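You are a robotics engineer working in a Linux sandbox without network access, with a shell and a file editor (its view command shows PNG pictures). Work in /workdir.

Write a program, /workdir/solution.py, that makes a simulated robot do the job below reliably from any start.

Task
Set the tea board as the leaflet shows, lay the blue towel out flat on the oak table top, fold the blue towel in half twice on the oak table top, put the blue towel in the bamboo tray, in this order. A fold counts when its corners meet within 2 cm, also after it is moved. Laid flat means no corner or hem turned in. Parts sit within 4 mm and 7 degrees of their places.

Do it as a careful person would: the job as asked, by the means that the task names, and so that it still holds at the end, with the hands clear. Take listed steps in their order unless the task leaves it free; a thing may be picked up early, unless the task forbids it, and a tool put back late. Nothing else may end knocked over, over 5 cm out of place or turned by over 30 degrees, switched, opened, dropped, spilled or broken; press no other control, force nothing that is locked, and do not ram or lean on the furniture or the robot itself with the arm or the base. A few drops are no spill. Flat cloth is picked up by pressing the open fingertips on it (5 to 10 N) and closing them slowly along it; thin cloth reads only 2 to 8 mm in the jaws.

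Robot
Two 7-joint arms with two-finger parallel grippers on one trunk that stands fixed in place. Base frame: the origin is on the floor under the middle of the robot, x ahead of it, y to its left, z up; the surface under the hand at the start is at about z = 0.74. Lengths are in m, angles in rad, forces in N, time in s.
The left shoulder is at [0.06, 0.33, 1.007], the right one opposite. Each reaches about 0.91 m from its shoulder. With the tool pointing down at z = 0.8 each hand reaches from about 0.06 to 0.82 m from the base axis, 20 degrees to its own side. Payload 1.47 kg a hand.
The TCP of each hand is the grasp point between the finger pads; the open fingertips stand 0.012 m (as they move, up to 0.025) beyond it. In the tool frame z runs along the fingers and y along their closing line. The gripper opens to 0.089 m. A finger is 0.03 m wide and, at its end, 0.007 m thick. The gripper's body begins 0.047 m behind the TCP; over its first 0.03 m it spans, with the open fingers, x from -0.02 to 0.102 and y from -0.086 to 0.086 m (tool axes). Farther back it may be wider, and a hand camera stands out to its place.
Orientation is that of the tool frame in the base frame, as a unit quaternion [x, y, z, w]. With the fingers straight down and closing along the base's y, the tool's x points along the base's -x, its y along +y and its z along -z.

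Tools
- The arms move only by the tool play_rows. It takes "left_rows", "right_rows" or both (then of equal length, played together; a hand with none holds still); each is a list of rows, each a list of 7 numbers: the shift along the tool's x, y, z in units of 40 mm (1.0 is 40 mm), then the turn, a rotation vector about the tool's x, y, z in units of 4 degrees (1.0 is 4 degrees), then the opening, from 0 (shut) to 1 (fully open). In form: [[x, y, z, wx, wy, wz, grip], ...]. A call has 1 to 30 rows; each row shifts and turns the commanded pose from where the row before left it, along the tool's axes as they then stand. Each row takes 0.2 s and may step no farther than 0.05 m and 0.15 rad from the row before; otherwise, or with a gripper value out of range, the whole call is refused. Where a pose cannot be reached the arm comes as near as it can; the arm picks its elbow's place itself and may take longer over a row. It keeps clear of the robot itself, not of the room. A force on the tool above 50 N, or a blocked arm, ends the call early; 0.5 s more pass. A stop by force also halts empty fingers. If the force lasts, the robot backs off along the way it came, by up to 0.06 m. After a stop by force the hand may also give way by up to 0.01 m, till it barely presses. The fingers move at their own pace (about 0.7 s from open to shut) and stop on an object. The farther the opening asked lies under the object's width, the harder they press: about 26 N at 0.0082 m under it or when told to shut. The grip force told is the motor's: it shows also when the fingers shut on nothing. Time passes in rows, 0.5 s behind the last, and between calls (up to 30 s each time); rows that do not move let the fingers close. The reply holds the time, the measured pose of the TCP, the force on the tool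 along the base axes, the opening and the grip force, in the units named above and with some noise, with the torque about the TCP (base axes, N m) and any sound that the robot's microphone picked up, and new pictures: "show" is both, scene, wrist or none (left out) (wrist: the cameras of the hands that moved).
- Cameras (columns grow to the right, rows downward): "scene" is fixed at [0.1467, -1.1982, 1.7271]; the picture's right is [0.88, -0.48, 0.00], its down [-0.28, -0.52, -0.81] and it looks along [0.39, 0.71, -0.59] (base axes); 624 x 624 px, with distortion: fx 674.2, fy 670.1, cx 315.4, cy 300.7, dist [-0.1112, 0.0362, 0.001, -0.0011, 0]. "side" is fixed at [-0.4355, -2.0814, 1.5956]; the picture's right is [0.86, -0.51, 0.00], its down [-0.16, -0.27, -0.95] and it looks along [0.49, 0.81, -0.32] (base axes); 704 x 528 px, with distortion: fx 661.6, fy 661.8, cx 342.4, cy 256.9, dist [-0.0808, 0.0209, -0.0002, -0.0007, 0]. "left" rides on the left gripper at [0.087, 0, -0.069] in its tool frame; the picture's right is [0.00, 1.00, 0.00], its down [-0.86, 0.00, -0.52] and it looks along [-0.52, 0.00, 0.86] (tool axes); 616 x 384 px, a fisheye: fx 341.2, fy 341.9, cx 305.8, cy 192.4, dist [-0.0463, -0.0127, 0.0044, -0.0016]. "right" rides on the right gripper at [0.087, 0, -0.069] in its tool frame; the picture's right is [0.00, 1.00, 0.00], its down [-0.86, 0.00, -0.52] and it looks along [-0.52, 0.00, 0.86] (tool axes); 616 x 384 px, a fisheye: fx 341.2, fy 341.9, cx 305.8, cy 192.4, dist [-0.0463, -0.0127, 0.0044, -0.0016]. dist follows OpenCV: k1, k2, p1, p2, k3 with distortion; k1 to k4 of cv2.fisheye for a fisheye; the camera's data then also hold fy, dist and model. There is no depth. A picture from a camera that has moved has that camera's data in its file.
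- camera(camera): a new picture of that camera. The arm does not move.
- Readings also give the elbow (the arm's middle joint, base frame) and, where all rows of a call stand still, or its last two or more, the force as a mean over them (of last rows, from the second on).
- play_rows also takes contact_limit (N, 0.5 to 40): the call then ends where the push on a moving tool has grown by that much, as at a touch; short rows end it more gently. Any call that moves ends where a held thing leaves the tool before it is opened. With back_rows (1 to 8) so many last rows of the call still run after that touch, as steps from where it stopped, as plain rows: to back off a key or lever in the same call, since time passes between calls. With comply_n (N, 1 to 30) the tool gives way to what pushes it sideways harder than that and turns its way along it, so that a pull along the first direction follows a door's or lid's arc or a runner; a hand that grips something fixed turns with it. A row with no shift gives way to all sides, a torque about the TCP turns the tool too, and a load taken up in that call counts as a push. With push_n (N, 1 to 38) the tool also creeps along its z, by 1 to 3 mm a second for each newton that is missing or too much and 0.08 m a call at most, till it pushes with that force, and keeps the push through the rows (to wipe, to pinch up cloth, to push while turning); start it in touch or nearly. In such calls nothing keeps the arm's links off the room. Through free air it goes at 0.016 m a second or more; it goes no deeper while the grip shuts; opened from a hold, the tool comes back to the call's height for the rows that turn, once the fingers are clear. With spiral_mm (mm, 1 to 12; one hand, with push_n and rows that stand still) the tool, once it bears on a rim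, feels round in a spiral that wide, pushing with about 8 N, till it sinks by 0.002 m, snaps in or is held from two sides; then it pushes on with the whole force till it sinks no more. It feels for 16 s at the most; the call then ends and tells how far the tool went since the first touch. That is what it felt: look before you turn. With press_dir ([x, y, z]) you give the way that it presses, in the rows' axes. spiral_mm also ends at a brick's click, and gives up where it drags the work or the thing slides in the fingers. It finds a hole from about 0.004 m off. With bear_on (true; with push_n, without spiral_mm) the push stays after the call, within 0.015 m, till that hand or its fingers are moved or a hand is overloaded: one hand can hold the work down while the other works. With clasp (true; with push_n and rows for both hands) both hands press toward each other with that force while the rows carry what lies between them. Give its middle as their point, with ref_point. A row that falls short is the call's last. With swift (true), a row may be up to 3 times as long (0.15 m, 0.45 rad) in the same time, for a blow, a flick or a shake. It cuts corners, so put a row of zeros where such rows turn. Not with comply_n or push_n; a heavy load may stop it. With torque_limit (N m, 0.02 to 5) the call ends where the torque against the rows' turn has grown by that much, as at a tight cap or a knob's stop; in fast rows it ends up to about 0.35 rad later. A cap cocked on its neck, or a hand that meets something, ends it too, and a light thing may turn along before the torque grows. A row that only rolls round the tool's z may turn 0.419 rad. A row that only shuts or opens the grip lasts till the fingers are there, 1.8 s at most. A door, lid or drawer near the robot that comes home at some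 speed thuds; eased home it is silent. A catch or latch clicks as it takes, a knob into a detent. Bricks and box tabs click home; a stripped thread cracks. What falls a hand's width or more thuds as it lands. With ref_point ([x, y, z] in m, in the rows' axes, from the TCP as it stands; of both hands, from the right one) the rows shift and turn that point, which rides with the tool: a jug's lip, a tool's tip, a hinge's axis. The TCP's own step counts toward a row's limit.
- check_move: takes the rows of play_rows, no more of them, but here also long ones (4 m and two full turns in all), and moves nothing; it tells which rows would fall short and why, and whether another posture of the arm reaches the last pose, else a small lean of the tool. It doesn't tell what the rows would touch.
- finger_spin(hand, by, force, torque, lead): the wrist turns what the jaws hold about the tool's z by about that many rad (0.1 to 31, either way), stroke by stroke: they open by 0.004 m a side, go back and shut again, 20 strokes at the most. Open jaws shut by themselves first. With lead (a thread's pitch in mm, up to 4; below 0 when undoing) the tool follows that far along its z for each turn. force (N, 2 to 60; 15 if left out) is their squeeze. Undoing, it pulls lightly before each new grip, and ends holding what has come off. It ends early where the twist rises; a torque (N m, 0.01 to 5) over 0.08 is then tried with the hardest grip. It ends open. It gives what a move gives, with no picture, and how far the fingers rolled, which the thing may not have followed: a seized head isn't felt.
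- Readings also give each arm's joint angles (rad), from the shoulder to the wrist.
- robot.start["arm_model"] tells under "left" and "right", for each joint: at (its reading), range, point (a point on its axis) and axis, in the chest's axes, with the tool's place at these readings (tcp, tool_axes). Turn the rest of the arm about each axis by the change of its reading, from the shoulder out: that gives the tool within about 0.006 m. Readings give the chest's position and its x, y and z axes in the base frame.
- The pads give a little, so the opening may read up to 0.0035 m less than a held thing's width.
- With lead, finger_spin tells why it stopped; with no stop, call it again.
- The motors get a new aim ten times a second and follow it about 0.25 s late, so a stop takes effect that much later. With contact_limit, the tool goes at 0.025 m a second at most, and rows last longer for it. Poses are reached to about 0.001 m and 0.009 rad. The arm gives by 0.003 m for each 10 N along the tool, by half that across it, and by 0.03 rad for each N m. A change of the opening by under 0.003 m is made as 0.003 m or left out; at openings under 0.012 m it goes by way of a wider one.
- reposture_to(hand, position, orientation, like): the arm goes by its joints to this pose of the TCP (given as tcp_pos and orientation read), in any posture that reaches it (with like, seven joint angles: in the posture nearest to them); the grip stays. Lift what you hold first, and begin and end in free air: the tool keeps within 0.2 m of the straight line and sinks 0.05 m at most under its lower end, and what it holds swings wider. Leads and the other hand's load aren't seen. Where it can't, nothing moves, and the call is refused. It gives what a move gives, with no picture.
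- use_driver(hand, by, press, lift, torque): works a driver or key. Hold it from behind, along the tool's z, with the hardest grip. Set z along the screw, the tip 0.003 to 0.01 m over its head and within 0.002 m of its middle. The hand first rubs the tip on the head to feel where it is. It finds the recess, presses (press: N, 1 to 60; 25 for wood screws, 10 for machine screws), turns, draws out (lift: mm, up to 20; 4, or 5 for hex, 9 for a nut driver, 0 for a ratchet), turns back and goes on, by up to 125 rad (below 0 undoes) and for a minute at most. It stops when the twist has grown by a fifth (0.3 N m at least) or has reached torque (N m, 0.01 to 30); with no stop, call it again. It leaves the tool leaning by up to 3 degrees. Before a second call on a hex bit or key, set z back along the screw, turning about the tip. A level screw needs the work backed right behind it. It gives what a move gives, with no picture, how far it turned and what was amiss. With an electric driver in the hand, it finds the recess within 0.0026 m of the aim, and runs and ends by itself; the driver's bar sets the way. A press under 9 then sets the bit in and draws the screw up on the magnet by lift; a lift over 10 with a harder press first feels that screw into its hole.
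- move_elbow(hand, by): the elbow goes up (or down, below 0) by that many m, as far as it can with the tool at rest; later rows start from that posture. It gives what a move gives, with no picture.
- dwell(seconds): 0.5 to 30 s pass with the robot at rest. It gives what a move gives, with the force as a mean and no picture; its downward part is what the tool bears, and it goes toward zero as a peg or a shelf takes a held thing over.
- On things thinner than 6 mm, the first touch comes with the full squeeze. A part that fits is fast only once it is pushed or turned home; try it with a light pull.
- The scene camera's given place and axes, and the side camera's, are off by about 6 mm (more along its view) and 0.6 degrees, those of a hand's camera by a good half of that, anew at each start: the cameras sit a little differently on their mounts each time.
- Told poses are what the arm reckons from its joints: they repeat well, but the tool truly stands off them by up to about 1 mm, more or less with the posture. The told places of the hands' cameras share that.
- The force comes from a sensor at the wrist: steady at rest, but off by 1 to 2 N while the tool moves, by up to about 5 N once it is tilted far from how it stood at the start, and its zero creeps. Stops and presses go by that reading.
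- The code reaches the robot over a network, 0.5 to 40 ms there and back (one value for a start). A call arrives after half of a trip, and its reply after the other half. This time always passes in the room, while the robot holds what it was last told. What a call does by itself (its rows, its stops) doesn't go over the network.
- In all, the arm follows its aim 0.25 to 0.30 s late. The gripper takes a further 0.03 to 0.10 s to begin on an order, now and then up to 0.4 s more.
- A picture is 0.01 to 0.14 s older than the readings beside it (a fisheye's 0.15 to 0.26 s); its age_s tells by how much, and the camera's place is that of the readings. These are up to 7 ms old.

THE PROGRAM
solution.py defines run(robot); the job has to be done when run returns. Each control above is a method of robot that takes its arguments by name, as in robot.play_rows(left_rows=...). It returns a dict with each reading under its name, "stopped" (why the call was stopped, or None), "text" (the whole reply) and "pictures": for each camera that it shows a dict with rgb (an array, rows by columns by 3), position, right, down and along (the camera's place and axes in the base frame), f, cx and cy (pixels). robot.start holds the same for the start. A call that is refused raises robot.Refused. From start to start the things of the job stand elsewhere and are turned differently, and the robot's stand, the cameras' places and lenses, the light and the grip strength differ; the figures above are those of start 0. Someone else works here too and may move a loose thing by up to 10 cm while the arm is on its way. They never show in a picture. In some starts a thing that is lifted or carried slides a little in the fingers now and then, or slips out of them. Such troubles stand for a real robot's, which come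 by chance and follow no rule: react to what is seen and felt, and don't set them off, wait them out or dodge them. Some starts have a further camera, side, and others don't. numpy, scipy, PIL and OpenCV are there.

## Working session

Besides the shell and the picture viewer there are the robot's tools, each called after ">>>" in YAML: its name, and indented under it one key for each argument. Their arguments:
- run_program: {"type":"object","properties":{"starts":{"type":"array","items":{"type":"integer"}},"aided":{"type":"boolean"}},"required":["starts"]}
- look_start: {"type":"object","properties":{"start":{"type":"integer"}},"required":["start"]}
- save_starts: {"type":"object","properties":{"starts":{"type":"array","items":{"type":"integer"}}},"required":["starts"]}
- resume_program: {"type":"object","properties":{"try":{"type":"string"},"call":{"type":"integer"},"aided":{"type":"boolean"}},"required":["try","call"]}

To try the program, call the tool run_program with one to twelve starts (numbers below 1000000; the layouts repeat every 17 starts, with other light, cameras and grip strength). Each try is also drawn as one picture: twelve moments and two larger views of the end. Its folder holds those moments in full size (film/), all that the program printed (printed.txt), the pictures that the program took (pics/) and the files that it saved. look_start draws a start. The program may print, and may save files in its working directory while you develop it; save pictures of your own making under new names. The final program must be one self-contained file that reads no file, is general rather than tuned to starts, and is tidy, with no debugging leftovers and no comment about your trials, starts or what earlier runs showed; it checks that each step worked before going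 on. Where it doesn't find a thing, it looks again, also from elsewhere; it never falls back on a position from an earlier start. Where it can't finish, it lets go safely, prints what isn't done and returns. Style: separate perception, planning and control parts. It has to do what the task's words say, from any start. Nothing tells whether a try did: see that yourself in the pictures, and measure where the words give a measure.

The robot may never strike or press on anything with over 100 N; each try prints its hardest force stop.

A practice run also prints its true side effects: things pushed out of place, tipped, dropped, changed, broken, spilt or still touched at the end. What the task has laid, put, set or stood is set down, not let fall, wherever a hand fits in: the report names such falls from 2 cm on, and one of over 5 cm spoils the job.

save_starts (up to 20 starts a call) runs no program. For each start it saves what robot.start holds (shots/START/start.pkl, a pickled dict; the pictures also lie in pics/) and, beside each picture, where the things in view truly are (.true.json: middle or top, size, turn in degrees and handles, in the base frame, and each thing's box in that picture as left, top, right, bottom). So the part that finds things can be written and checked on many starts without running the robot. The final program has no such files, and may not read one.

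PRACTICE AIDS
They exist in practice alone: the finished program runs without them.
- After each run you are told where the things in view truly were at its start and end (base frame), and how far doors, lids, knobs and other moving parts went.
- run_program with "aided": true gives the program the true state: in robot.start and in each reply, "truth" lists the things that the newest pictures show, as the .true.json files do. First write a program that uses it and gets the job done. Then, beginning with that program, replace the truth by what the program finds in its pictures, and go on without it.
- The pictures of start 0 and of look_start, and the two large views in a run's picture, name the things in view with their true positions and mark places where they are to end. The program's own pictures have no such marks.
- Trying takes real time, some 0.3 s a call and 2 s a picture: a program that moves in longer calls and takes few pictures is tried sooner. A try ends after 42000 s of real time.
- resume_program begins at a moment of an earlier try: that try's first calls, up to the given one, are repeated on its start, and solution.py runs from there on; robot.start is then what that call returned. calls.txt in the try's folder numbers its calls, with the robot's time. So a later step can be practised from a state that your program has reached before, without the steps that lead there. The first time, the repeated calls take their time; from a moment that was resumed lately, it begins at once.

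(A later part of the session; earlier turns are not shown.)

>>> run_program:
  starts: [833,851,869,887,905,923,943,961,980,999,848,866]
  aided: true

```text
start 833: the program ran to its end; ended at 797 s after 401 calls; force stops 0; side effects: none; picture: runs/030_start833/film.png
truly, at the start (base frame, m): tea board middle [0.66, -0.407, 0.748], turned -89.0 degrees; clay teapot middle [0.502, -0.495, 0.772], turned 179.0 degrees; tea infuser middle [0.403, -0.421, 0.759], turned -100.0 degrees; teapot lid middle [0.495, -0.362, 0.756], turned -91.0 degrees; tea cup middle [0.496, -0.182, 0.76], turned 107.0 degrees; tea cup middle [0.408, -0.296, 0.76], turned 3.0 degrees; tea cup middle [0.609, -0.19, 0.76], turned 135.0 degrees; tea cup middle [0.499, -0.28, 0.76], turned -60.0 degrees; blue towel middle [0.584, -0.027, 0.759], its own corners [[0.627, 0.016, 0.748], [0.61, -0.097, 0.741], [0.575, -0.031, 0.787], [0.605, 0.104, 0.741]], 29% lying open; oak table top top [0.665, -0.09, 0.74], turned -90.0 degrees; cloth tray top [0.48, 0.26, 0.745], turned -90.0 degrees; bamboo tray middle [0.48, 0.26, 0.751], turned -90.0 degrees; tea set leaflet middle [0.87, -0.343, 0.873], turned -87.0 degrees
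truly, at the end (base frame, m): tea board middle [0.66, -0.407, 0.748], turned -89.0 degrees; clay teapot middle [0.658, -0.339, 0.784], turned -91.0 degrees; tea infuser middle [0.659, -0.339, 0.799], turned -97.0 degrees; teapot lid middle [0.659, -0.339, 0.827], turned -92.0 degrees; tea cup middle [0.626, -0.43, 0.772], turned 101.0 degrees; tea cup middle [0.625, -0.496, 0.772], turned 4.0 degrees; tea cup middle [0.697, -0.429, 0.772], turned 135.0 degrees; tea cup middle [0.699, -0.495, 0.772], turned -61.0 degrees; blue towel middle [0.597, -0.032, 0.742], its own corners [[0.723, -0.173, 0.761], [0.456, -0.172, 0.741], [0.455, 0.116, 0.741], [0.729, 0.109, 0.758]], 91% lying open; oak table top top [0.665, -0.09, 0.74], turned -90.0 degrees; cloth tray top [0.48, 0.263, 0.745], turned -90.0 degrees; tea set leaflet middle [0.87, -0.343, 0.873], turned -87.0 degrees; bamboo tray middle [0.48, 0.263, 0.751], turned -90.0 degrees

start 851: the program ran to its end; ended at 408 s after 221 calls; force stops 0; side effects: cloth tray was pushed out of place; cloth tray is still touched; tea cloth is still touched; picture: runs/030_start851/film.png
truly, at the start (base frame, m): tea board middle [0.586, -0.259, 0.748], turned -88.0 degrees; clay teapot middle [0.46, -0.466, 0.772], turned 97.0 degrees; tea infuser middle [0.346, -0.331, 0.759], turned -95.0 degrees; teapot lid middle [0.444, -0.339, 0.756], turned -156.0 degrees; tea cup middle [0.362, -0.011, 0.76], turned 138.0 degrees; tea cup middle [0.393, -0.112, 0.76], turned -116.0 degrees; tea cup middle [0.362, -0.211, 0.76], turned 48.0 degrees; tea cup middle [0.447, -0.191, 0.76], turned -73.0 degrees; blue towel middle [0.537, 0.049, 0.759], its own corners [[0.562, 0.103, 0.744], [0.569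, -0.014, 0.741], [0.537, 0.038, 0.794], [0.508, 0.179, 0.741]], 26% lying open; oak table top top [0.615, -0.04, 0.74], turned -90.0 degrees; cloth tray top [0.43, 0.31, 0.745], turned -90.0 degrees; bamboo tray middle [0.43, 0.31, 0.751], turned -90.0 degrees
truly, at the end (base frame, m): tea board middle [0.586, -0.259, 0.748], turned -88.0 degrees; clay teapot middle [0.585, -0.191, 0.784], turned -91.0 degrees; tea infuser middle [0.586, -0.191, 0.799], turned -95.0 degrees; teapot lid middle [0.586, -0.191, 0.827], turned -156.0 degrees; tea cup middle [0.55, -0.283, 0.772], turned 118.0 degrees; tea cup middle [0.552, -0.348, 0.772], turned -115.0 degrees; tea cup middle [0.623, -0.281, 0.772], turned 49.0 degrees; tea cup middle [0.623, -0.346, 0.772], turned -74.0 degrees; blue towel middle [0.366, 0.536, 0.882], its own corners [[0.355, 0.474, 0.748], [0.342, 0.517, 0.858], [0.347, 0.51, 0.86], [0.405, 0.563, 0.759]], 14% lying open; oak table top top [0.615, -0.04, 0.74], turned -90.0 degrees; cloth tray top [0.284, -0.131, 0.745], turned 20.0 degrees; bamboo tray middle [0.284, -0.131, 0.751], turned 20.0 degrees

start 869: the program ran to its end; ended at 713 s after 361 calls; force stops 0; side effects: none; picture: runs/030_start869/film.png
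truly, at the start (base frame, m): tea board middle [0.482, -0.299, 0.748], turned -89.0 degrees; clay teapot middle [0.297, -0.469, 0.772], turned -54.0 degrees; tea infuser middle [0.273, -0.253, 0.759], turned -122.0 degrees; teapot lid middle [0.305, -0.344, 0.756], turned -88.0 degrees; tea cup middle [0.198, -0.107, 0.76], turned -62.0 degrees; tea cup middle [0.443, -0.119, 0.76], turned 63.0 degrees; tea cup middle [0.278, -0.062, 0.76], turned 103.0 degrees; tea cup middle [0.342, -0.154, 0.76], turned -90.0 degrees; blue towel middle [0.38, 0.051, 0.759], its own corners [[0.415, 0.106, 0.749], [0.419, -0.016, 0.741], [0.364, -0.002, 0.757], [0.368, 0.187, 0.741]], 29% lying open; oak table top top [0.515, -0.04, 0.74], turned -90.0 degrees; cloth tray top [0.33, 0.31, 0.745], turned -90.0 degrees; bamboo tray middle [0.33, 0.31, 0.751], turned -90.0 degrees; tea set leaflet middle [0.707, -0.315, 0.873], turned -94.0 degrees
truly, at the end (base frame, m): tea board middle [0.482, -0.299, 0.748], turned -89.0 degrees; clay teapot middle [0.48, -0.23, 0.784], turned -88.0 degrees; tea infuser middle [0.48, -0.23, 0.799], turned -125.0 degrees; teapot lid middle [0.48, -0.23, 0.827], turned -88.0 degrees; tea cup middle [0.447, -0.321, 0.772], turned -91.0 degrees; tea cup middle [0.52, -0.386, 0.772], turned 62.0 degrees; tea cup middle [0.447, -0.388, 0.772], turned 103.0 degrees; tea cup middle [0.519, -0.319, 0.772], turned -90.0 degrees; blue towel middle [0.561, 0.063, 0.744], its own corners [[0.478, -0.126, 0.743], [0.439, 0.116, 0.742], [0.591, 0.24, 0.744], [0.669, 0.002, 0.741]], 85% lying open; oak table top top [0.515, -0.04, 0.74], turned -90.0 degrees; cloth tray top [0.33, 0.311, 0.745], turned -90.0 degrees; tea set leaflet middle [0.706, -0.325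, 0.873], turned -94.0 degrees; bamboo tray middle [0.33, 0.311, 0.751], turned -90.0 degrees

start 887: the program ran to its end; ended at 408 s after 220 calls; force stops 0; side effects: cloth tray was pushed out of place; cloth tray is still touched; tea cloth is still touched; picture: runs/030_start887/film.png
truly, at the start (base frame, m): tea board middle [0.496, -0.085, 0.748], turned -96.0 degrees; clay teapot middle [0.285, -0.304, 0.772], turned 166.0 degrees; tea infuser middle [0.239, -0.102, 0.759], turned -87.0 degrees; teapot lid middle [0.353, -0.17, 0.756], turned -90.0 degrees; tea cup middle [0.267, 0.137, 0.76], turned 170.0 degrees; tea cup middle [0.346, 0.078, 0.76], turned -9.0 degrees; tea cup middle [0.355, -0.008, 0.76], turned -114.0 degrees; tea cup middle [0.318, -0.087, 0.76], turned 75.0 degrees; blue towel middle [0.343, 0.173, 0.758], its own corners [[0.382, 0.219, 0.743], [0.368, 0.099, 0.741], [0.351, 0.193, 0.782], [0.334, 0.307, 0.741]], 24% lying open; oak table top top [0.515, 0.11, 0.74], turned -90.0 degrees; cloth tray top [0.33, 0.46, 0.745], turned -90.0 degrees; bamboo tray middle [0.33, 0.46, 0.751], turned -90.0 degrees; tea set leaflet middle [0.703, -0.134, 0.873], turned -90.0 degrees
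truly, at the end (base frame, m): tea board middle [0.496, -0.085, 0.748], turned -96.0 degrees; clay teapot middle [0.503, -0.017, 0.784], turned -96.0 degrees; tea infuser middle [0.504, -0.018, 0.799], turned -83.0 degrees; teapot lid middle [0.504, -0.018, 0.827], turned -87.0 degrees; tea cup middle [0.451, -0.168, 0.772], turned 179.0 degrees; tea cup middle [0.458, -0.103, 0.772], turned 81.0 degrees; tea cup middle [0.529, -0.11, 0.772], turned -114.0 degrees; tea cup middle [0.523, -0.175, 0.772], turned 75.0 degrees; blue towel middle [0.356, 0.547, 0.934], its own corners [[0.35, 0.493, 0.882], [0.367, 0.502, 0.857], [0.357, 0.501, 0.869], [0.342, 0.492, 0.883]], 10% lying open; oak table top top [0.515, 0.11, 0.74], turned -90.0 degrees; cloth tray top [0.144, 0.102, 0.745], turned -1.0 degrees; bamboo tray middle [0.144, 0.102, 0.751], turned -1.0 degrees

start 905: the program ran to its end; ended at 792 s after 425 calls; force stops 0; side effects: none; picture: runs/030_start905/film.png
truly, at the start (base frame, m): tea board middle [0.55, -0.218, 0.748], turned -85.0 degrees; clay teapot middle [0.38, -0.404, 0.772], turned -16.0 degrees; tea infuser middle [0.306, -0.269, 0.759], turned -91.0 degrees; teapot lid middle [0.391, -0.273, 0.756], turned -101.0 degrees; tea cup middle [0.283, -0.054, 0.76], turned -82.0 degrees; tea cup middle [0.386, -0.04, 0.76], turned 117.0 degrees; tea cup middle [0.307, -0.181, 0.76], turned -143.0 degrees; tea cup middle [0.391, -0.184, 0.76], turned -125.0 degrees; blue towel middle [0.441, 0.11, 0.759], its own corners [[0.48, 0.161, 0.741], [0.463, 0.041, 0.741], [0.437, 0.128, 0.787], [0.421, 0.226, 0.741]], 26% lying open; oak table top top [0.565, 0.01, 0.74], turned -90.0 degrees; cloth tray top [0.38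, 0.36, 0.745], turned -90.0 degrees; tea set leaflet middle [0.776, -0.229, 0.873], turned -88.0 degrees; bamboo tray middle [0.38, 0.36, 0.751], turned -90.0 degrees
truly, at the end (base frame, m): tea board middle [0.55, -0.218, 0.748], turned -85.0 degrees; clay teapot middle [0.543, -0.15, 0.784], turned -84.0 degrees; tea infuser middle [0.543, -0.151, 0.799], turned -96.0 degrees; teapot lid middle [0.543, -0.152, 0.827], turned -100.0 degrees; tea cup middle [0.517, -0.243, 0.772], turned -78.0 degrees; tea cup middle [0.589, -0.237, 0.772], turned 116.0 degrees; tea cup middle [0.522, -0.308, 0.772], turned -144.0 degrees; tea cup middle [0.595, -0.302, 0.772], turned -125.0 degrees; blue towel middle [0.401, 0.071, 0.742], its own corners [[0.537, -0.082, 0.743], [0.257, -0.061, 0.754], [0.266, 0.217, 0.741], [0.551, 0.215, 0.741]], 96% lying open; oak table top top [0.565, 0.01, 0.74], turned -90.0 degrees; cloth tray top [0.38, 0.363, 0.745], turned -90.0 degrees; bamboo tray middle [0.38, 0.363, 0.751], turned -90.0 degrees

start 923: the program ran to its end; ended at 806 s after 420 calls; force stops 0; side effects: none; picture: runs/030_start923/film.png
truly, at the start (base frame, m): tea board middle [0.508, -0.208, 0.748], turned -89.0 degrees; clay teapot middle [0.331, -0.415, 0.772], turned -112.0 degrees; tea infuser middle [0.248, -0.252, 0.759], turned -52.0 degrees; teapot lid middle [0.305, -0.147, 0.756], turned 81.0 degrees; tea cup middle [0.213, -0.045, 0.76], turned 28.0 degrees; tea cup middle [0.328, -0.036, 0.76], turned -83.0 degrees; tea cup middle [0.35, -0.261, 0.76], turned -89.0 degrees; tea cup middle [0.427, -0.02, 0.76], turned -134.0 degrees; blue towel middle [0.429, 0.145, 0.757], its own corners [[0.466, 0.195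, 0.745], [0.459, 0.071, 0.741], [0.282, 0.133, 0.741], [0.445, 0.274, 0.741]], 34% lying open; oak table top top [0.515, 0.06, 0.74], turned -90.0 degrees; cloth tray top [0.33, 0.41, 0.745], turned -90.0 degrees; bamboo tray middle [0.33, 0.41, 0.751], turned -90.0 degrees; tea set leaflet middle [0.714, -0.14, 0.873], turned -89.0 degrees
truly, at the end (base frame, m): tea board middle [0.508, -0.208, 0.748], turned -89.0 degrees; clay teapot middle [0.507, -0.141, 0.784], turned -90.0 degrees; tea infuser middle [0.506, -0.141, 0.799], turned -53.0 degrees; teapot lid middle [0.506, -0.14, 0.827], turned 81.0 degrees; tea cup middle [0.473, -0.232, 0.772], turned -1.0 degrees; tea cup middle [0.473, -0.298, 0.772], turned -84.0 degrees; tea cup middle [0.546, -0.295, 0.772], turned -89.0 degrees; tea cup middle [0.546, -0.23, 0.772], turned -134.0 degrees; blue towel middle [0.315, 0.176, 0.745], its own corners [[0.438, 0.064, 0.741], [0.187, 0.017, 0.741], [0.315, 0.256, 0.743], [0.425, 0.286, 0.766]], 72% lying open; oak table top top [0.515, 0.06, 0.74], turned -90.0 degrees; cloth tray top [0.33, 0.411, 0.745], turned -90.0 degrees; bamboo tray middle [0.33, 0.411, 0.751], turned -90.0 degrees

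start 943: the program ran to its end; ended at 315 s after 194 calls; force stops 0; side effects: none; picture: runs/030_start943/film.png
truly, at the start (base frame, m): tea board middle [0.548, -0.4, 0.748], turned 90.0 degrees; clay teapot middle [0.337, -0.476, 0.772], turned -87.0 degrees; tea infuser middle [0.294, -0.276, 0.759], turned -92.0 degrees; teapot lid middle [0.437, -0.595, 0.756], turned 72.0 degrees; tea cup middle [0.452, -0.138, 0.76], turned -83.0 degrees; tea cup middle [0.377, -0.126, 0.76], turned -66.0 degrees; tea cup middle [0.299, -0.184, 0.76], turned 99.0 degrees; tea cup middle [0.402, -0.312, 0.76], turned 42.0 degrees; blue towel middle [0.433, 0.002, 0.76], its own corners [[0.466, 0.054, 0.746], [0.467, -0.063, 0.741], [0.454, -0.002, 0.799], [0.426, 0.123, 0.742]], 24% lying open; oak table top top [0.565, -0.09, 0.74], turned -90.0 degrees; cloth tray top [0.38, 0.26, 0.745], turned -90.0 degrees; bamboo tray middle [0.38, 0.26, 0.751], turned -90.0 degrees; tea set leaflet middle [0.748, -0.289, 0.873], turned -91.0 degrees
truly, at the end (base frame, m): tea board middle [0.604, -0.365, 0.748], turned 97.0 degrees; clay teapot middle [0.613, -0.433, 0.784], turned 98.0 degrees; tea infuser middle [0.612, -0.433, 0.799], turned -93.0 degrees; teapot lid middle [0.612, -0.433, 0.827], turned 72.0 degrees; tea cup middle [0.629, -0.273, 0.772], turned -74.0 degrees; tea cup middle [0.566, -0.346, 0.772], turned -66.0 degrees; tea cup middle [0.336, -0.133, 0.763], turned 119.0 degrees; tea cup middle [0.638, -0.338, 0.772], turned 41.0 degrees; blue towel middle [0.433, 0.002, 0.76], its own corners [[0.466, 0.054, 0.746], [0.467, -0.063, 0.741], [0.454, -0.002, 0.799], [0.426, 0.123, 0.742]], 24% lying open; oak table top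 top [0.565, -0.09, 0.74], turned -90.0 degrees; cloth tray top [0.38, 0.26, 0.745], turned -90.0 degrees; bamboo tray middle [0.38, 0.26, 0.751], turned -90.0 degrees; tea set leaflet middle [0.776, -0.281, 0.873], turned -85.0 degrees

start 961: the program ran to its end; ended at 538 s after 308 calls; force stops 0; side effects: tea cloth is still touched; picture: runs/030_start961/film.png
truly, at the start (base frame, m): tea board middle [0.527, -0.21, 0.748], turned 91.0 degrees; clay teapot middle [0.302, -0.382, 0.772], turned -122.0 degrees; tea infuser middle [0.276, -0.227, 0.759], turned -69.0 degrees; teapot lid middle [0.371, -0.246, 0.756], turned 93.0 degrees; tea cup middle [0.48, 0.006, 0.76], turned 49.0 degrees; tea cup middle [0.397, -0.083, 0.76], turned -171.0 degrees; tea cup middle [0.316, 0.069, 0.76], turned -101.0 degrees; tea cup middle [0.318, -0.096, 0.76], turned 136.0 degrees; blue towel middle [0.421, 0.157, 0.758], its own corners [[0.467, 0.205, 0.741], [0.452, 0.084, 0.741], [0.404, 0.15, 0.781], [0.41, 0.29, 0.741]], 28% lying open; oak table top top [0.565, 0.06, 0.74], turned -90.0 degrees; cloth tray top [0.38, 0.41, 0.745], turned -90.0 degrees; bamboo tray middle [0.38, 0.41, 0.751], turned -90.0 degrees; tea set leaflet middle [0.743, -0.18, 0.873], turned -93.0 degrees
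truly, at the end (base frame, m): tea board middle [0.53, -0.21, 0.748], turned 91.0 degrees; clay teapot middle [0.531, -0.277, 0.784], turned 97.0 degrees; tea infuser middle [0.531, -0.278, 0.799], turned -65.0 degrees; teapot lid middle [0.531, -0.278, 0.827], turned 92.0 degrees; tea cup middle [0.564, -0.121, 0.772], turned 48.0 degrees; tea cup middle [0.565, -0.186, 0.772], turned -171.0 degrees; tea cup middle [0.492, -0.123, 0.772], turned -104.0 degrees; tea cup middle [0.494, -0.189, 0.772], turned 136.0 degrees; blue towel middle [0.376, 0.518, 0.908], its own corners [[0.364, 0.527, 0.793], [0.409, 0.508, 0.784], [0.348, 0.469, 0.819], [0.313, 0.548, 0.917]], 12% lying open; oak table top top [0.565, 0.06, 0.74], turned -90.0 degrees; cloth tray top [0.38, 0.41, 0.745], turned -90.0 degrees; bamboo tray middle [0.38, 0.41, 0.751], turned -90.0 degrees

start 980: the program ran to its end; ended at 112 s after 95 calls; force stops 0; side effects: none; picture: runs/030_start980/film.png
truly, at the start (base frame, m): tea board middle [0.5, -0.287, 0.748], turned 97.0 degrees; clay teapot middle [0.281, -0.516, 0.772], turned 70.0 degrees; tea infuser middle [0.239, -0.334, 0.759], turned 85.0 degrees; teapot lid middle [0.354, -0.351, 0.756], turned -90.0 degrees; tea cup middle [0.261, -0.15, 0.76], turned 12.0 degrees; tea cup middle [0.337, -0.133, 0.76], turned -168.0 degrees; tea cup middle [0.262, -0.248, 0.76], turned -119.0 degrees; tea cup middle [0.34, -0.213, 0.76], turned -102.0 degrees; blue towel middle [0.436, 0.038, 0.759], its own corners [[0.464, 0.083, 0.744], [0.454, -0.038, 0.741], [0.412, 0.01, 0.745], [0.437, 0.153, 0.741]], 26% lying open; oak table top top [0.515, -0.04, 0.74], turned -90.0 degrees; cloth tray top [0.33,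 0.31, 0.745], turned -90.0 degrees; bamboo tray middle [0.33, 0.31, 0.751], turned -90.0 degrees; tea set leaflet middle [0.715, -0.278, 0.873], turned -90.0 degrees
truly, at the end (base frame, m): tea board middle [0.5, -0.287, 0.748], turned 97.0 degrees; clay teapot middle [0.509, -0.354, 0.784], turned 97.0 degrees; tea infuser middle [0.239, -0.334, 0.759], turned 85.0 degrees; teapot lid middle [0.354, -0.351, 0.756], turned -90.0 degrees; tea cup middle [0.261, -0.15, 0.76], turned 12.0 degrees; tea cup middle [0.337, -0.133, 0.76], turned -168.0 degrees; tea cup middle [0.262, -0.248, 0.76], turned -119.0 degrees; tea cup middle [0.34, -0.213, 0.76], turned -102.0 degrees; blue towel middle [0.436, 0.038, 0.759], its own corners [[0.464, 0.083, 0.744], [0.454, -0.038, 0.741], [0.412, 0.01, 0.745], [0.437, 0.153, 0.741]], 26% lying open; oak table top top [0.515, -0.04, 0.74], turned -90.0 degrees; cloth tray top [0.33, 0.31, 0.745], turned -90.0 degrees; bamboo tray middle [0.33, 0.31, 0.751], turned -90.0 degrees

start 999: the program ran to its end; ended at 763 s after 401 calls; force stops 0; side effects: none; picture: runs/030_start999/film.png
truly, at the start (base frame, m): tea board middle [0.636, -0.327, 0.748], turned -90.0 degrees; clay teapot middle [0.44, -0.492, 0.772], turned 136.0 degrees; tea infuser middle [0.401, -0.34, 0.759], turned -84.0 degrees; teapot lid middle [0.501, -0.28, 0.756], turned -84.0 degrees; tea cup middle [0.411, -0.169, 0.76], turned 63.0 degrees; tea cup middle [0.561, -0.086, 0.76], turned 121.0 degrees; tea cup middle [0.364, -0.246, 0.76], turned -100.0 degrees; tea cup middle [0.489, -0.197, 0.76], turned -83.0 degrees; blue towel middle [0.542, 0.053, 0.757], its own corners [[0.578, 0.115, 0.745], [0.584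, -0.014, 0.741], [0.414, -0.001, 0.741], [0.52, 0.179, 0.741]], 31% lying open; oak table top top [0.665, -0.04, 0.74], turned -90.0 degrees; cloth tray top [0.48, 0.31, 0.745], turned -90.0 degrees; bamboo tray middle [0.48, 0.31, 0.751], turned -90.0 degrees; tea set leaflet middle [0.833, -0.277, 0.873], turned -92.0 degrees
truly, at the end (base frame, m): tea board middle [0.636, -0.327, 0.748], turned -90.0 degrees; clay teapot middle [0.637, -0.259, 0.784], turned -90.0 degrees; tea infuser middle [0.638, -0.259, 0.799], turned -85.0 degrees; teapot lid middle [0.638, -0.259, 0.827], turned -85.0 degrees; tea cup middle [0.599, -0.414, 0.772], turned 62.0 degrees; tea cup middle [0.672, -0.416, 0.772], turned 121.0 degrees; tea cup middle [0.599, -0.35, 0.772], turned -101.0 degrees; tea cup middle [0.67, -0.35, 0.772], turned -81.0 degrees; blue towel middle [0.598, 0.002, 0.742], its own corners [[0.462, -0.153, 0.753], [0.463, 0.127, 0.741], [0.741, 0.15, 0.741], [0.736, -0.135, 0.741]], 97% lying open; oak table top top [0.665, -0.04, 0.74], turned -90.0 degrees; cloth tray top [0.48, 0.313, 0.745], turned -90.0 degrees; tea set leaflet middle [0.834, -0.277, 0.873], turned -92.0 degrees; bamboo tray middle [0.48, 0.313, 0.751], turned -90.0 degrees

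start 848: the program ran to its end; ended at 787 s after 412 calls; force stops 0; side effects: none; picture: runs/030_start848/film.png
truly, at the start (base frame, m): tea board middle [0.592, -0.279, 0.748], turned -88.0 degrees; clay teapot middle [0.395, -0.436, 0.772], turned 129.0 degrees; tea infuser middle [0.325, -0.276, 0.759], turned 35.0 degrees; teapot lid middle [0.358, -0.023, 0.756], turned 6.0 degrees; tea cup middle [0.341, -0.115, 0.76], turned -56.0 degrees; tea cup middle [0.59, -0.079, 0.76], turned 81.0 degrees; tea cup middle [0.413, -0.254, 0.76], turned -78.0 degrees; tea cup middle [0.45, -0.08, 0.76], turned 1.0 degrees; blue towel middle [0.551, 0.09, 0.758], its own corners [[0.573, 0.152, 0.746], [0.592, 0.028, 0.741], [0.542, 0.055, 0.744], [0.515, 0.208, 0.741]], 27% lying open; oak table top top [0.615, 0.01, 0.74], turned -90.0 degrees; cloth tray top [0.43, 0.36, 0.745], turned -90.0 degrees; bamboo tray middle [0.43, 0.36, 0.751], turned -90.0 degrees
truly, at the end (base frame, m): tea board middle [0.592, -0.279, 0.748], turned -88.0 degrees; clay teapot middle [0.589, -0.212, 0.784], turned -88.0 degrees; tea infuser middle [0.591, -0.212, 0.799], turned 34.0 degrees; teapot lid middle [0.591, -0.211, 0.827], turned 6.0 degrees; tea cup middle [0.556, -0.303, 0.772], turned -66.0 degrees; tea cup middle [0.629, -0.299, 0.772], turned 82.0 degrees; tea cup middle [0.631, -0.366, 0.772], turned -78.0 degrees; tea cup middle [0.558, -0.368, 0.772], turned 2.0 degrees; blue towel middle [0.38, 0.027, 0.743], its own corners [[0.441, -0.128, 0.741], [0.447, 0.168, 0.75], [0.44, 0.18, 0.746], [0.431, -0.1, 0.742]], 49% lying open; oak table top top [0.615, 0.01, 0.74], turned -90.0 degrees; cloth tray top [0.43, 0.364, 0.745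], turned -90.0 degrees; bamboo tray middle [0.43, 0.364, 0.751], turned -90.0 degrees

start 866: the program ran to its end; ended at 841 s after 438 calls; force stops 0; side effects: none; picture: runs/030_start866/film.png
truly, at the start (base frame, m): tea board middle [0.601, -0.299, 0.748], turned -91.0 degrees; clay teapot middle [0.429, -0.442, 0.772], turned -179.0 degrees; tea infuser middle [0.359, -0.297, 0.759], turned -109.0 degrees; teapot lid middle [0.455, -0.211, 0.756], turned 17.0 degrees; tea cup middle [0.366, -0.148, 0.76], turned -59.0 degrees; tea cup middle [0.488, -0.098, 0.76], turned -105.0 degrees; tea cup middle [0.454, -0.314, 0.76], turned -105.0 degrees; tea cup middle [0.351, 0.048, 0.76], turned -32.0 degrees; blue towel middle [0.533, 0.026, 0.759], its own corners [[0.552, 0.078, 0.741], [0.563, -0.041, 0.741], [0.552, -0.003, 0.798], [0.514, 0.154, 0.741]], 24% lying open; oak table top top [0.615, -0.04, 0.74], turned -90.0 degrees; cloth tray top [0.43, 0.31, 0.745], turned -90.0 degrees; bamboo tray middle [0.43, 0.31, 0.751], turned -90.0 degrees
truly, at the end (base frame, m): tea board middle [0.606, -0.296, 0.748], turned -89.0 degrees; clay teapot middle [0.604, -0.227, 0.784], turned -89.0 degrees; tea infuser middle [0.603, -0.227, 0.799], turned -112.0 degrees; teapot lid middle [0.603, -0.227, 0.827], turned 17.0 degrees; tea cup middle [0.573, -0.385, 0.772], turned -61.0 degrees; tea cup middle [0.644, -0.318, 0.772], turned -105.0 degrees; tea cup middle [0.644, -0.383, 0.772], turned -104.0 degrees; tea cup middle [0.571, -0.32, 0.772], turned -52.0 degrees; blue towel middle [0.451, 0.017, 0.742], its own corners [[0.599, -0.125, 0.743], [0.309, -0.129, 0.741], [0.301, 0.154, 0.741], [0.575, 0.152, 0.741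]], 97% lying open; oak table top top [0.615, -0.04, 0.74], turned -90.0 degrees; cloth tray top [0.43, 0.31, 0.745], turned -90.0 degrees; bamboo tray middle [0.43, 0.31, 0.751], turned -90.0 degrees
```

```bash
cd /workdir; python3 dev/sum.py 030 | cut -c1-900; for s in 851 887 943 961 980; do echo "== $s"; grep -v SNAP runs/030_start$s/log.txt | tail -9 | cut -c1-220; done
```

```text
== 833 [119 a.29] 2 [138 a.77] 2 [161 a.99 O g6 r13] 2 [184 a.98 O g14 r11] s [191 a1.00 F g5 r6] 2 [209 a.51] 
   <FOLD1 True 8.1> 1 [229 a.27] 
   <FOLD2 True 19.3> [239 a.26] 
   <STOWED False 14.3> 1 [255 a.41] 2 [274 a.80] 2 [297 a.93 g27 r19] 2 [320 a.97 O g18 r13] s [327 a.99 O g14 r10] s [334 a.99 O g15 r11] 2 [357 a.91 g15 r23] 2 [380 a.94 g12 r12] 2
== 848 [109 a.26] 2 [128 a.83] 2 [152 a.96 g17 r11] 2 [175 a.98 g22 r17] 2 [198 a1.00 O g10 r7] s [206 a1.02 O g16 r16] s [213 a.98 O g10 r9] 2 [236 a.99 O g10 r9] s [246 a1.00 F g5 r3] 2 [264 a.52] 
   <FOLD1 True 5.1> 1 [285 a.27] 
   <FOLD2 True 13.2> [295 a.26] 
   <STOWED True 11.8> 1 [311 a.40] [313 a.41] 2 [333 a.47] 2 [355 a.46] 2 [376 a.49] 1 [393 a.43] 2
== 851 [109 a.27] 2 [128 a.86 g10 r9] 2 [153 a.99 F g6 r5] 2 [171 a.52] 
   <FOLD1 True 15.3> 1 [191 a.27] 
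   <FOLD2 False 42.5> 1
== 866 [133 a.22] 2 [154 a.75] 2 [179 a.98 F g6 r7] 2 [197 a.49] 
   <FOLD1 False 16.9> 1 HANGFAIL [207 a.49] 2 [226 a.49] 2 [246 a.54] 2 [265 a.57] 2 [288 a.97 O g17 r12] s [297 a.99 O g16 r11] s [304 a1.00 O g15 r10] 2 [327 a.98 O g15 r10] s [334 a1.00 O g12 r8] s [341 a1.00 O g13 r9] 2 [364 a.99 O g15 r10] s [371 a.99 O g16 r11] s [378 a.98 O g17 r12] 2 [401 a.99 O g17 r11] s [410 a1.00 O g16 r10] s [417 a1.00 O g16 r11] 2
== 869 [114 a.28] 2 [133 a.90 g44 r32] 2 [157 a.98 F g6 r6] 2 [175 a.50] 
   <FOLD1 True 8.2> 1 [195 a.27] 
   <FOLD2 True 15.3> [206 a.26] 
   <STOWED True 12.8> 1 [223 a.47] [225 a.47] 2 [246 a.47] 2 [265 a.51] 1 [281 a.41] 2 [300 a.39] 2 [321 a.47] 2 [340 a.64] 2
== 887 [112 a.24] 2 [132 a.46] 2 [152 a1.00 F g5 r3] 2 [170 a.52] 
   <FOLD1 True 6.4> 1 [190 a.29] 
   <FOLD2 False 55.0> 1
== 905 [118 a.26] 2 [139 a.69] 2 [162 a.98 O g12 r10] s [169 a.98 g4 r4] 2 [192 a.97 O g5 r9] 2 [215 a.97 O g5 r6] 2 [238 a.97 g29 r21] 2 [263 a.97 O g9 r11] s [270 a.99 O g8 r6] s [280 a.99 F g6 r7] 2 [299 a.49] 
   <FOLD1 True 14.2> 1 [319 a.26] 
   <FOLD2 True 29.0> [329 a.26] 
   <STOWED True 24.6> 1 [345 a.54] [347 a.55] 2 [367 a.77] 2 [390 a.97 O g11 r10] s [397 a.98 O g11 r8] s [404 a.98 g6 r8] 2
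== 923 [129 a.33] 2 [148 a.90 g36 r27] 2 [171 a.99 O g11 r9] s [178 a1.00 O g11 r7] s [189 a1.00 O g7 r8] 2 [212 a.99 O g5 r4] 2 [235 a.98 F g6 r7] 2 [253 a.51] 
   <FOLD1 True 7.7> 1 [273 a.25] 
   <FOLD2 True 24.0> [284 a.26] 
   <STOWED False 14.5> 1 [301 a.71] 2 [324 a.65] 2 [347 a.99 F g7 r5] 2 [365 a.51] 
   <FOLD1 True 4.4> 1 [385 a.24] 
   <FOLD2 False 32.0> 1 [402 a.51] 2
== 943 
== 961 [142 a.27] 2 [163 a.81] 2 [188 a.98 O g6 r5] 2 [211 a.99 F g5 r4] 2 [229 a.51] 
   <FOLD1 True 9.5> 1 [249 a.26] 
   <FOLD2 True 69.9> [259 a.26] 
   <STOWED False 52.5> 1 [275 a.26] 2
== 980 
== 999 [109 a.29] 2 [128 a.92 g11 r14] 2 [153 a.99 F g6 r7] 2 [171 a.51] 
   <FOLD1 True 12.5> 1 [191 a.26] 
   <FOLD2 True 35.7> [201 a.26] 
   <STOWED False 15.7> 1 [217 a.38] 2 [242 a.47] 2 [261 a.50] 2 [280 a.49] 1 [297 a.37] 2 [318 a.78] 2 [341 a.97 g27 r19] 2 [366 a.99 O g18 r13] s [373 a1.00 O g15 r10] s [380 a1.00 O g15 r11] 2
== 851
  TAKE True turn 1.60 merit 0.004 {'left': ([0.379, 0.21], -73, 0.29)}
    hang True lay [0.46 0.  ] way 239 merit -0.023 open 0.09 top 1.155  d01 47 d12 32 d23 19 d30 30 d02 36 d13 46 [[0.611, 0.239, 0.997], [0.64, 0.211, 1.022], [0.609, 0.209, 1.016], [0.596, 0.223, 1.017]]
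    lay_down True open 0.15 top 0.807  d01 43 d12 38 d23 20 d30 40 d02 51 d13 47 [[0.436, -0.057, 0.741], [0.456, -0.095, 0.741], [0.419, -0.105, 0.741], [0.41, -0.087, 0.741]]
    released open 0.17 top 0.815  d01 45 d12 42 d23 21 d30 41 d02 53 d13 50 [[0.437, -0.055, 0.743], [0.462, -0.092, 0.741], [0.422, -0.106, 0.741], [0.412, -0.088, 0.741]]
    tipped open 0.16 top 0.818  d01 46 d12 43 d23 21 d30 42 d02 55 d13 51 [[0.448, -0.053, 0.741], [0.475, -0.09, 0.741], [0.435, -0.106, 0.741], [0.424, -0.088, 0.741]]
    flat open 0.14 top 0.838  d01 49 d12 21 d23 21 d30 29 d02 39 d13 41 [[0.45, -0.068, 0.744], [0.459, -0.116, 0.741], [0.44, -0.106, 0.741], [0.429, -0.088, 0.741]]

FAILED Unfinished('the towel was not found')
real 2732.5873029232025
== 887
  TAKE True turn 1.51 merit 0.014 {'left': ([0.293, 0.369], -87, 3.19)}
    hang True lay [0.39 0.18] way 225 merit -0.017 open 0.08 top 1.149  d01 29 d12 18 d23 20 d30 12 d02 14 d13 27 [[0.597, 0.341, 1.019], [0.595, 0.343, 0.99], [0.601, 0.336, 1.006], [0.586, 0.345, 1.015]]
    lay_down True open 0.22 top 0.794  d01 33 d12 42 d23 64 d30 5 d02 59 d13 36 [[0.334, 0.057, 0.745], [0.36, 0.077, 0.742], [0.392, 0.05, 0.741], [0.329, 0.058, 0.743]]
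    released open 0.23 top 0.792  d01 27 d12 33 d23 50 d30 12 d02 39 d13 38 [[0.334, 0.05, 0.741], [0.358, 0.062, 0.743], [0.368, 0.031, 0.741], [0.322, 0.05, 0.743]]
    tipped open 0.24 top 0.788  d01 26 d12 35 d23 64 d30 15 d02 49 d13 40 [[0.35, 0.056, 0.741], [0.373, 0.069, 0.742], [0.398, 0.045, 0.741], [0.335, 0.055, 0.742]]
    flat open 0.21 top 0.832  d01 27 d12 30 d23 43 d30 14 d02 31 d13 40 [[0.329, 0.042, 0.744], [0.353, 0.055, 0.741], [0.355, 0.025, 0.741], [0.315, 0.042, 0.742]]

FAILED Unfinished('the towel was not found')
real 2929.1230120658875
== 943
   board 2.5 0.83
   board 2.9 0.86
   board 0.9 0.9
   board 1.6 0.97
   board 1.2 0.91
   board 3.1 0.81

FAILED Unfinished('the cup is not in its place')
real 1021.8837113380432
== 961
  TAKE True turn 0.07 merit 0.005 {'right': ([0.342, -0.083], 108, -2.83), 'left': ([0.381, 0.072], -110, 2.79)}
    hang True lay [0.44  0.115] way 170 merit -0.098 open 0.21 top 1.099  d01 20 d12 11 d23 204 d30 196 d02 29 d13 199 [[0.655, -0.015, 1.065], [0.636, -0.013, 1.071], [0.63, -0.014, 1.08], [0.662, 0.166, 0.989]]
    lay_down True open 0.23 top 0.783  d01 13 d12 11 d23 180 d30 182 d02 23 d13 178 [[0.27, 0.052, 0.76], [0.263, 0.059, 0.768], [0.26, 0.06, 0.779], [0.325, 0.224, 0.741]]
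    released open 0.23 top 0.788  d01 37 d12 11 d23 173 d30 194 d02 46 d13 171 [[0.277, 0.036, 0.753], [0.261, 0.067, 0.766], [0.253, 0.07, 0.773], [0.325, 0.224, 0.741]]
    tipped open 0.27 top 0.771  d01 31 d12 14 d23 203 d30 210 d02 44 d13 201 [[0.299, 0.032, 0.757], [0.275, 0.047, 0.744], [0.261, 0.05, 0.744], [0.338, 0.238, 0.741]]
    flat open 0.23 top 0.831  d01 63 d12 13 d23 187 d30 193 d02 69 d13 177 [[0.287, 0.045, 0.749], [0.256, 0.074, 0.795], [0.253, 0.067, 0.805], [0.302, 0.237, 0.743]]

FAILED Unfinished('the towel was not found')
real 3475.6361076831818
== 980
   board 0.5 0.49
   lower: ended [0.6 0.5 0. ]
   board 0.5 0.69
   seated: teapot [0.8 0.7 0. ] 0.98

FAILED Unfinished('the infuser is not in its place')
real 326.08781814575195
```

```bash
cd /workdir; ls; wc -l parts/*.py dev/*.py
```

```text
build.sh
dev
old
parts
pics
rep
runs
shots
solution.py
start0
    16 parts/00_head.py
    87 parts/10_geometry.py
    72 parts/20_view.py
   262 parts/22_tea_sight.py
    90 parts/24_table_sight.py
    61 parts/25_tray_sight.py
   190 parts/26_cloth_sight.py
   168 parts/40_plan.py
   417 parts/44_cloth_plan.py
   127 parts/50_control.py
    62 parts/60_station.py
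   290 parts/70_tea.py
   164 parts/75_cloth_hands.py
   228 parts/80_towel.py
    24 dev/ana13.py
    31 dev/base0.py
    23 dev/cam.py
    36 dev/cfeat.py
    10 dev/close.py
    25 dev/dbg.py
    21 dev/ears.py
    37 dev/exp1.py
     9 dev/exp10.py
    17 dev/exp11.py
     9 dev/exp12.py
    26 dev/exp13.py
    41 dev/exp14.py
    72 dev/exp15.py
    44 dev/exp16.py
    33 dev/exp17.py
    54 dev/exp18.py
    59 dev/exp19.py
    10 dev/exp2.py
    53 dev/exp20.py
    25 dev/exp3.py
    41 dev/exp4.py
   179 dev/exp5.py
   240 dev/exp6.py
    33 dev/exp7.py
    55 dev/exp8.py
    31 dev/exp9.py
    17 dev/folds.py
    24 dev/frames.py
    22 dev/held.py
    20 dev/hems.py
    16 dev/jumps.py
    19 dev/kites.py
    14 dev/lays.py
    46 dev/lib.py
    16 dev/maps.py
    75 dev/mock.py
    13 dev/mont.py
    13 dev/moves.py
    18 dev/plaid.py
    31 dev/plancheck.py
    13 dev/stage.py
    38 dev/states.py
    17 dev/sum.py
    14 dev/tags.py
    16 dev/tr.py
   112 dev/wrap.py
  4026 total
```

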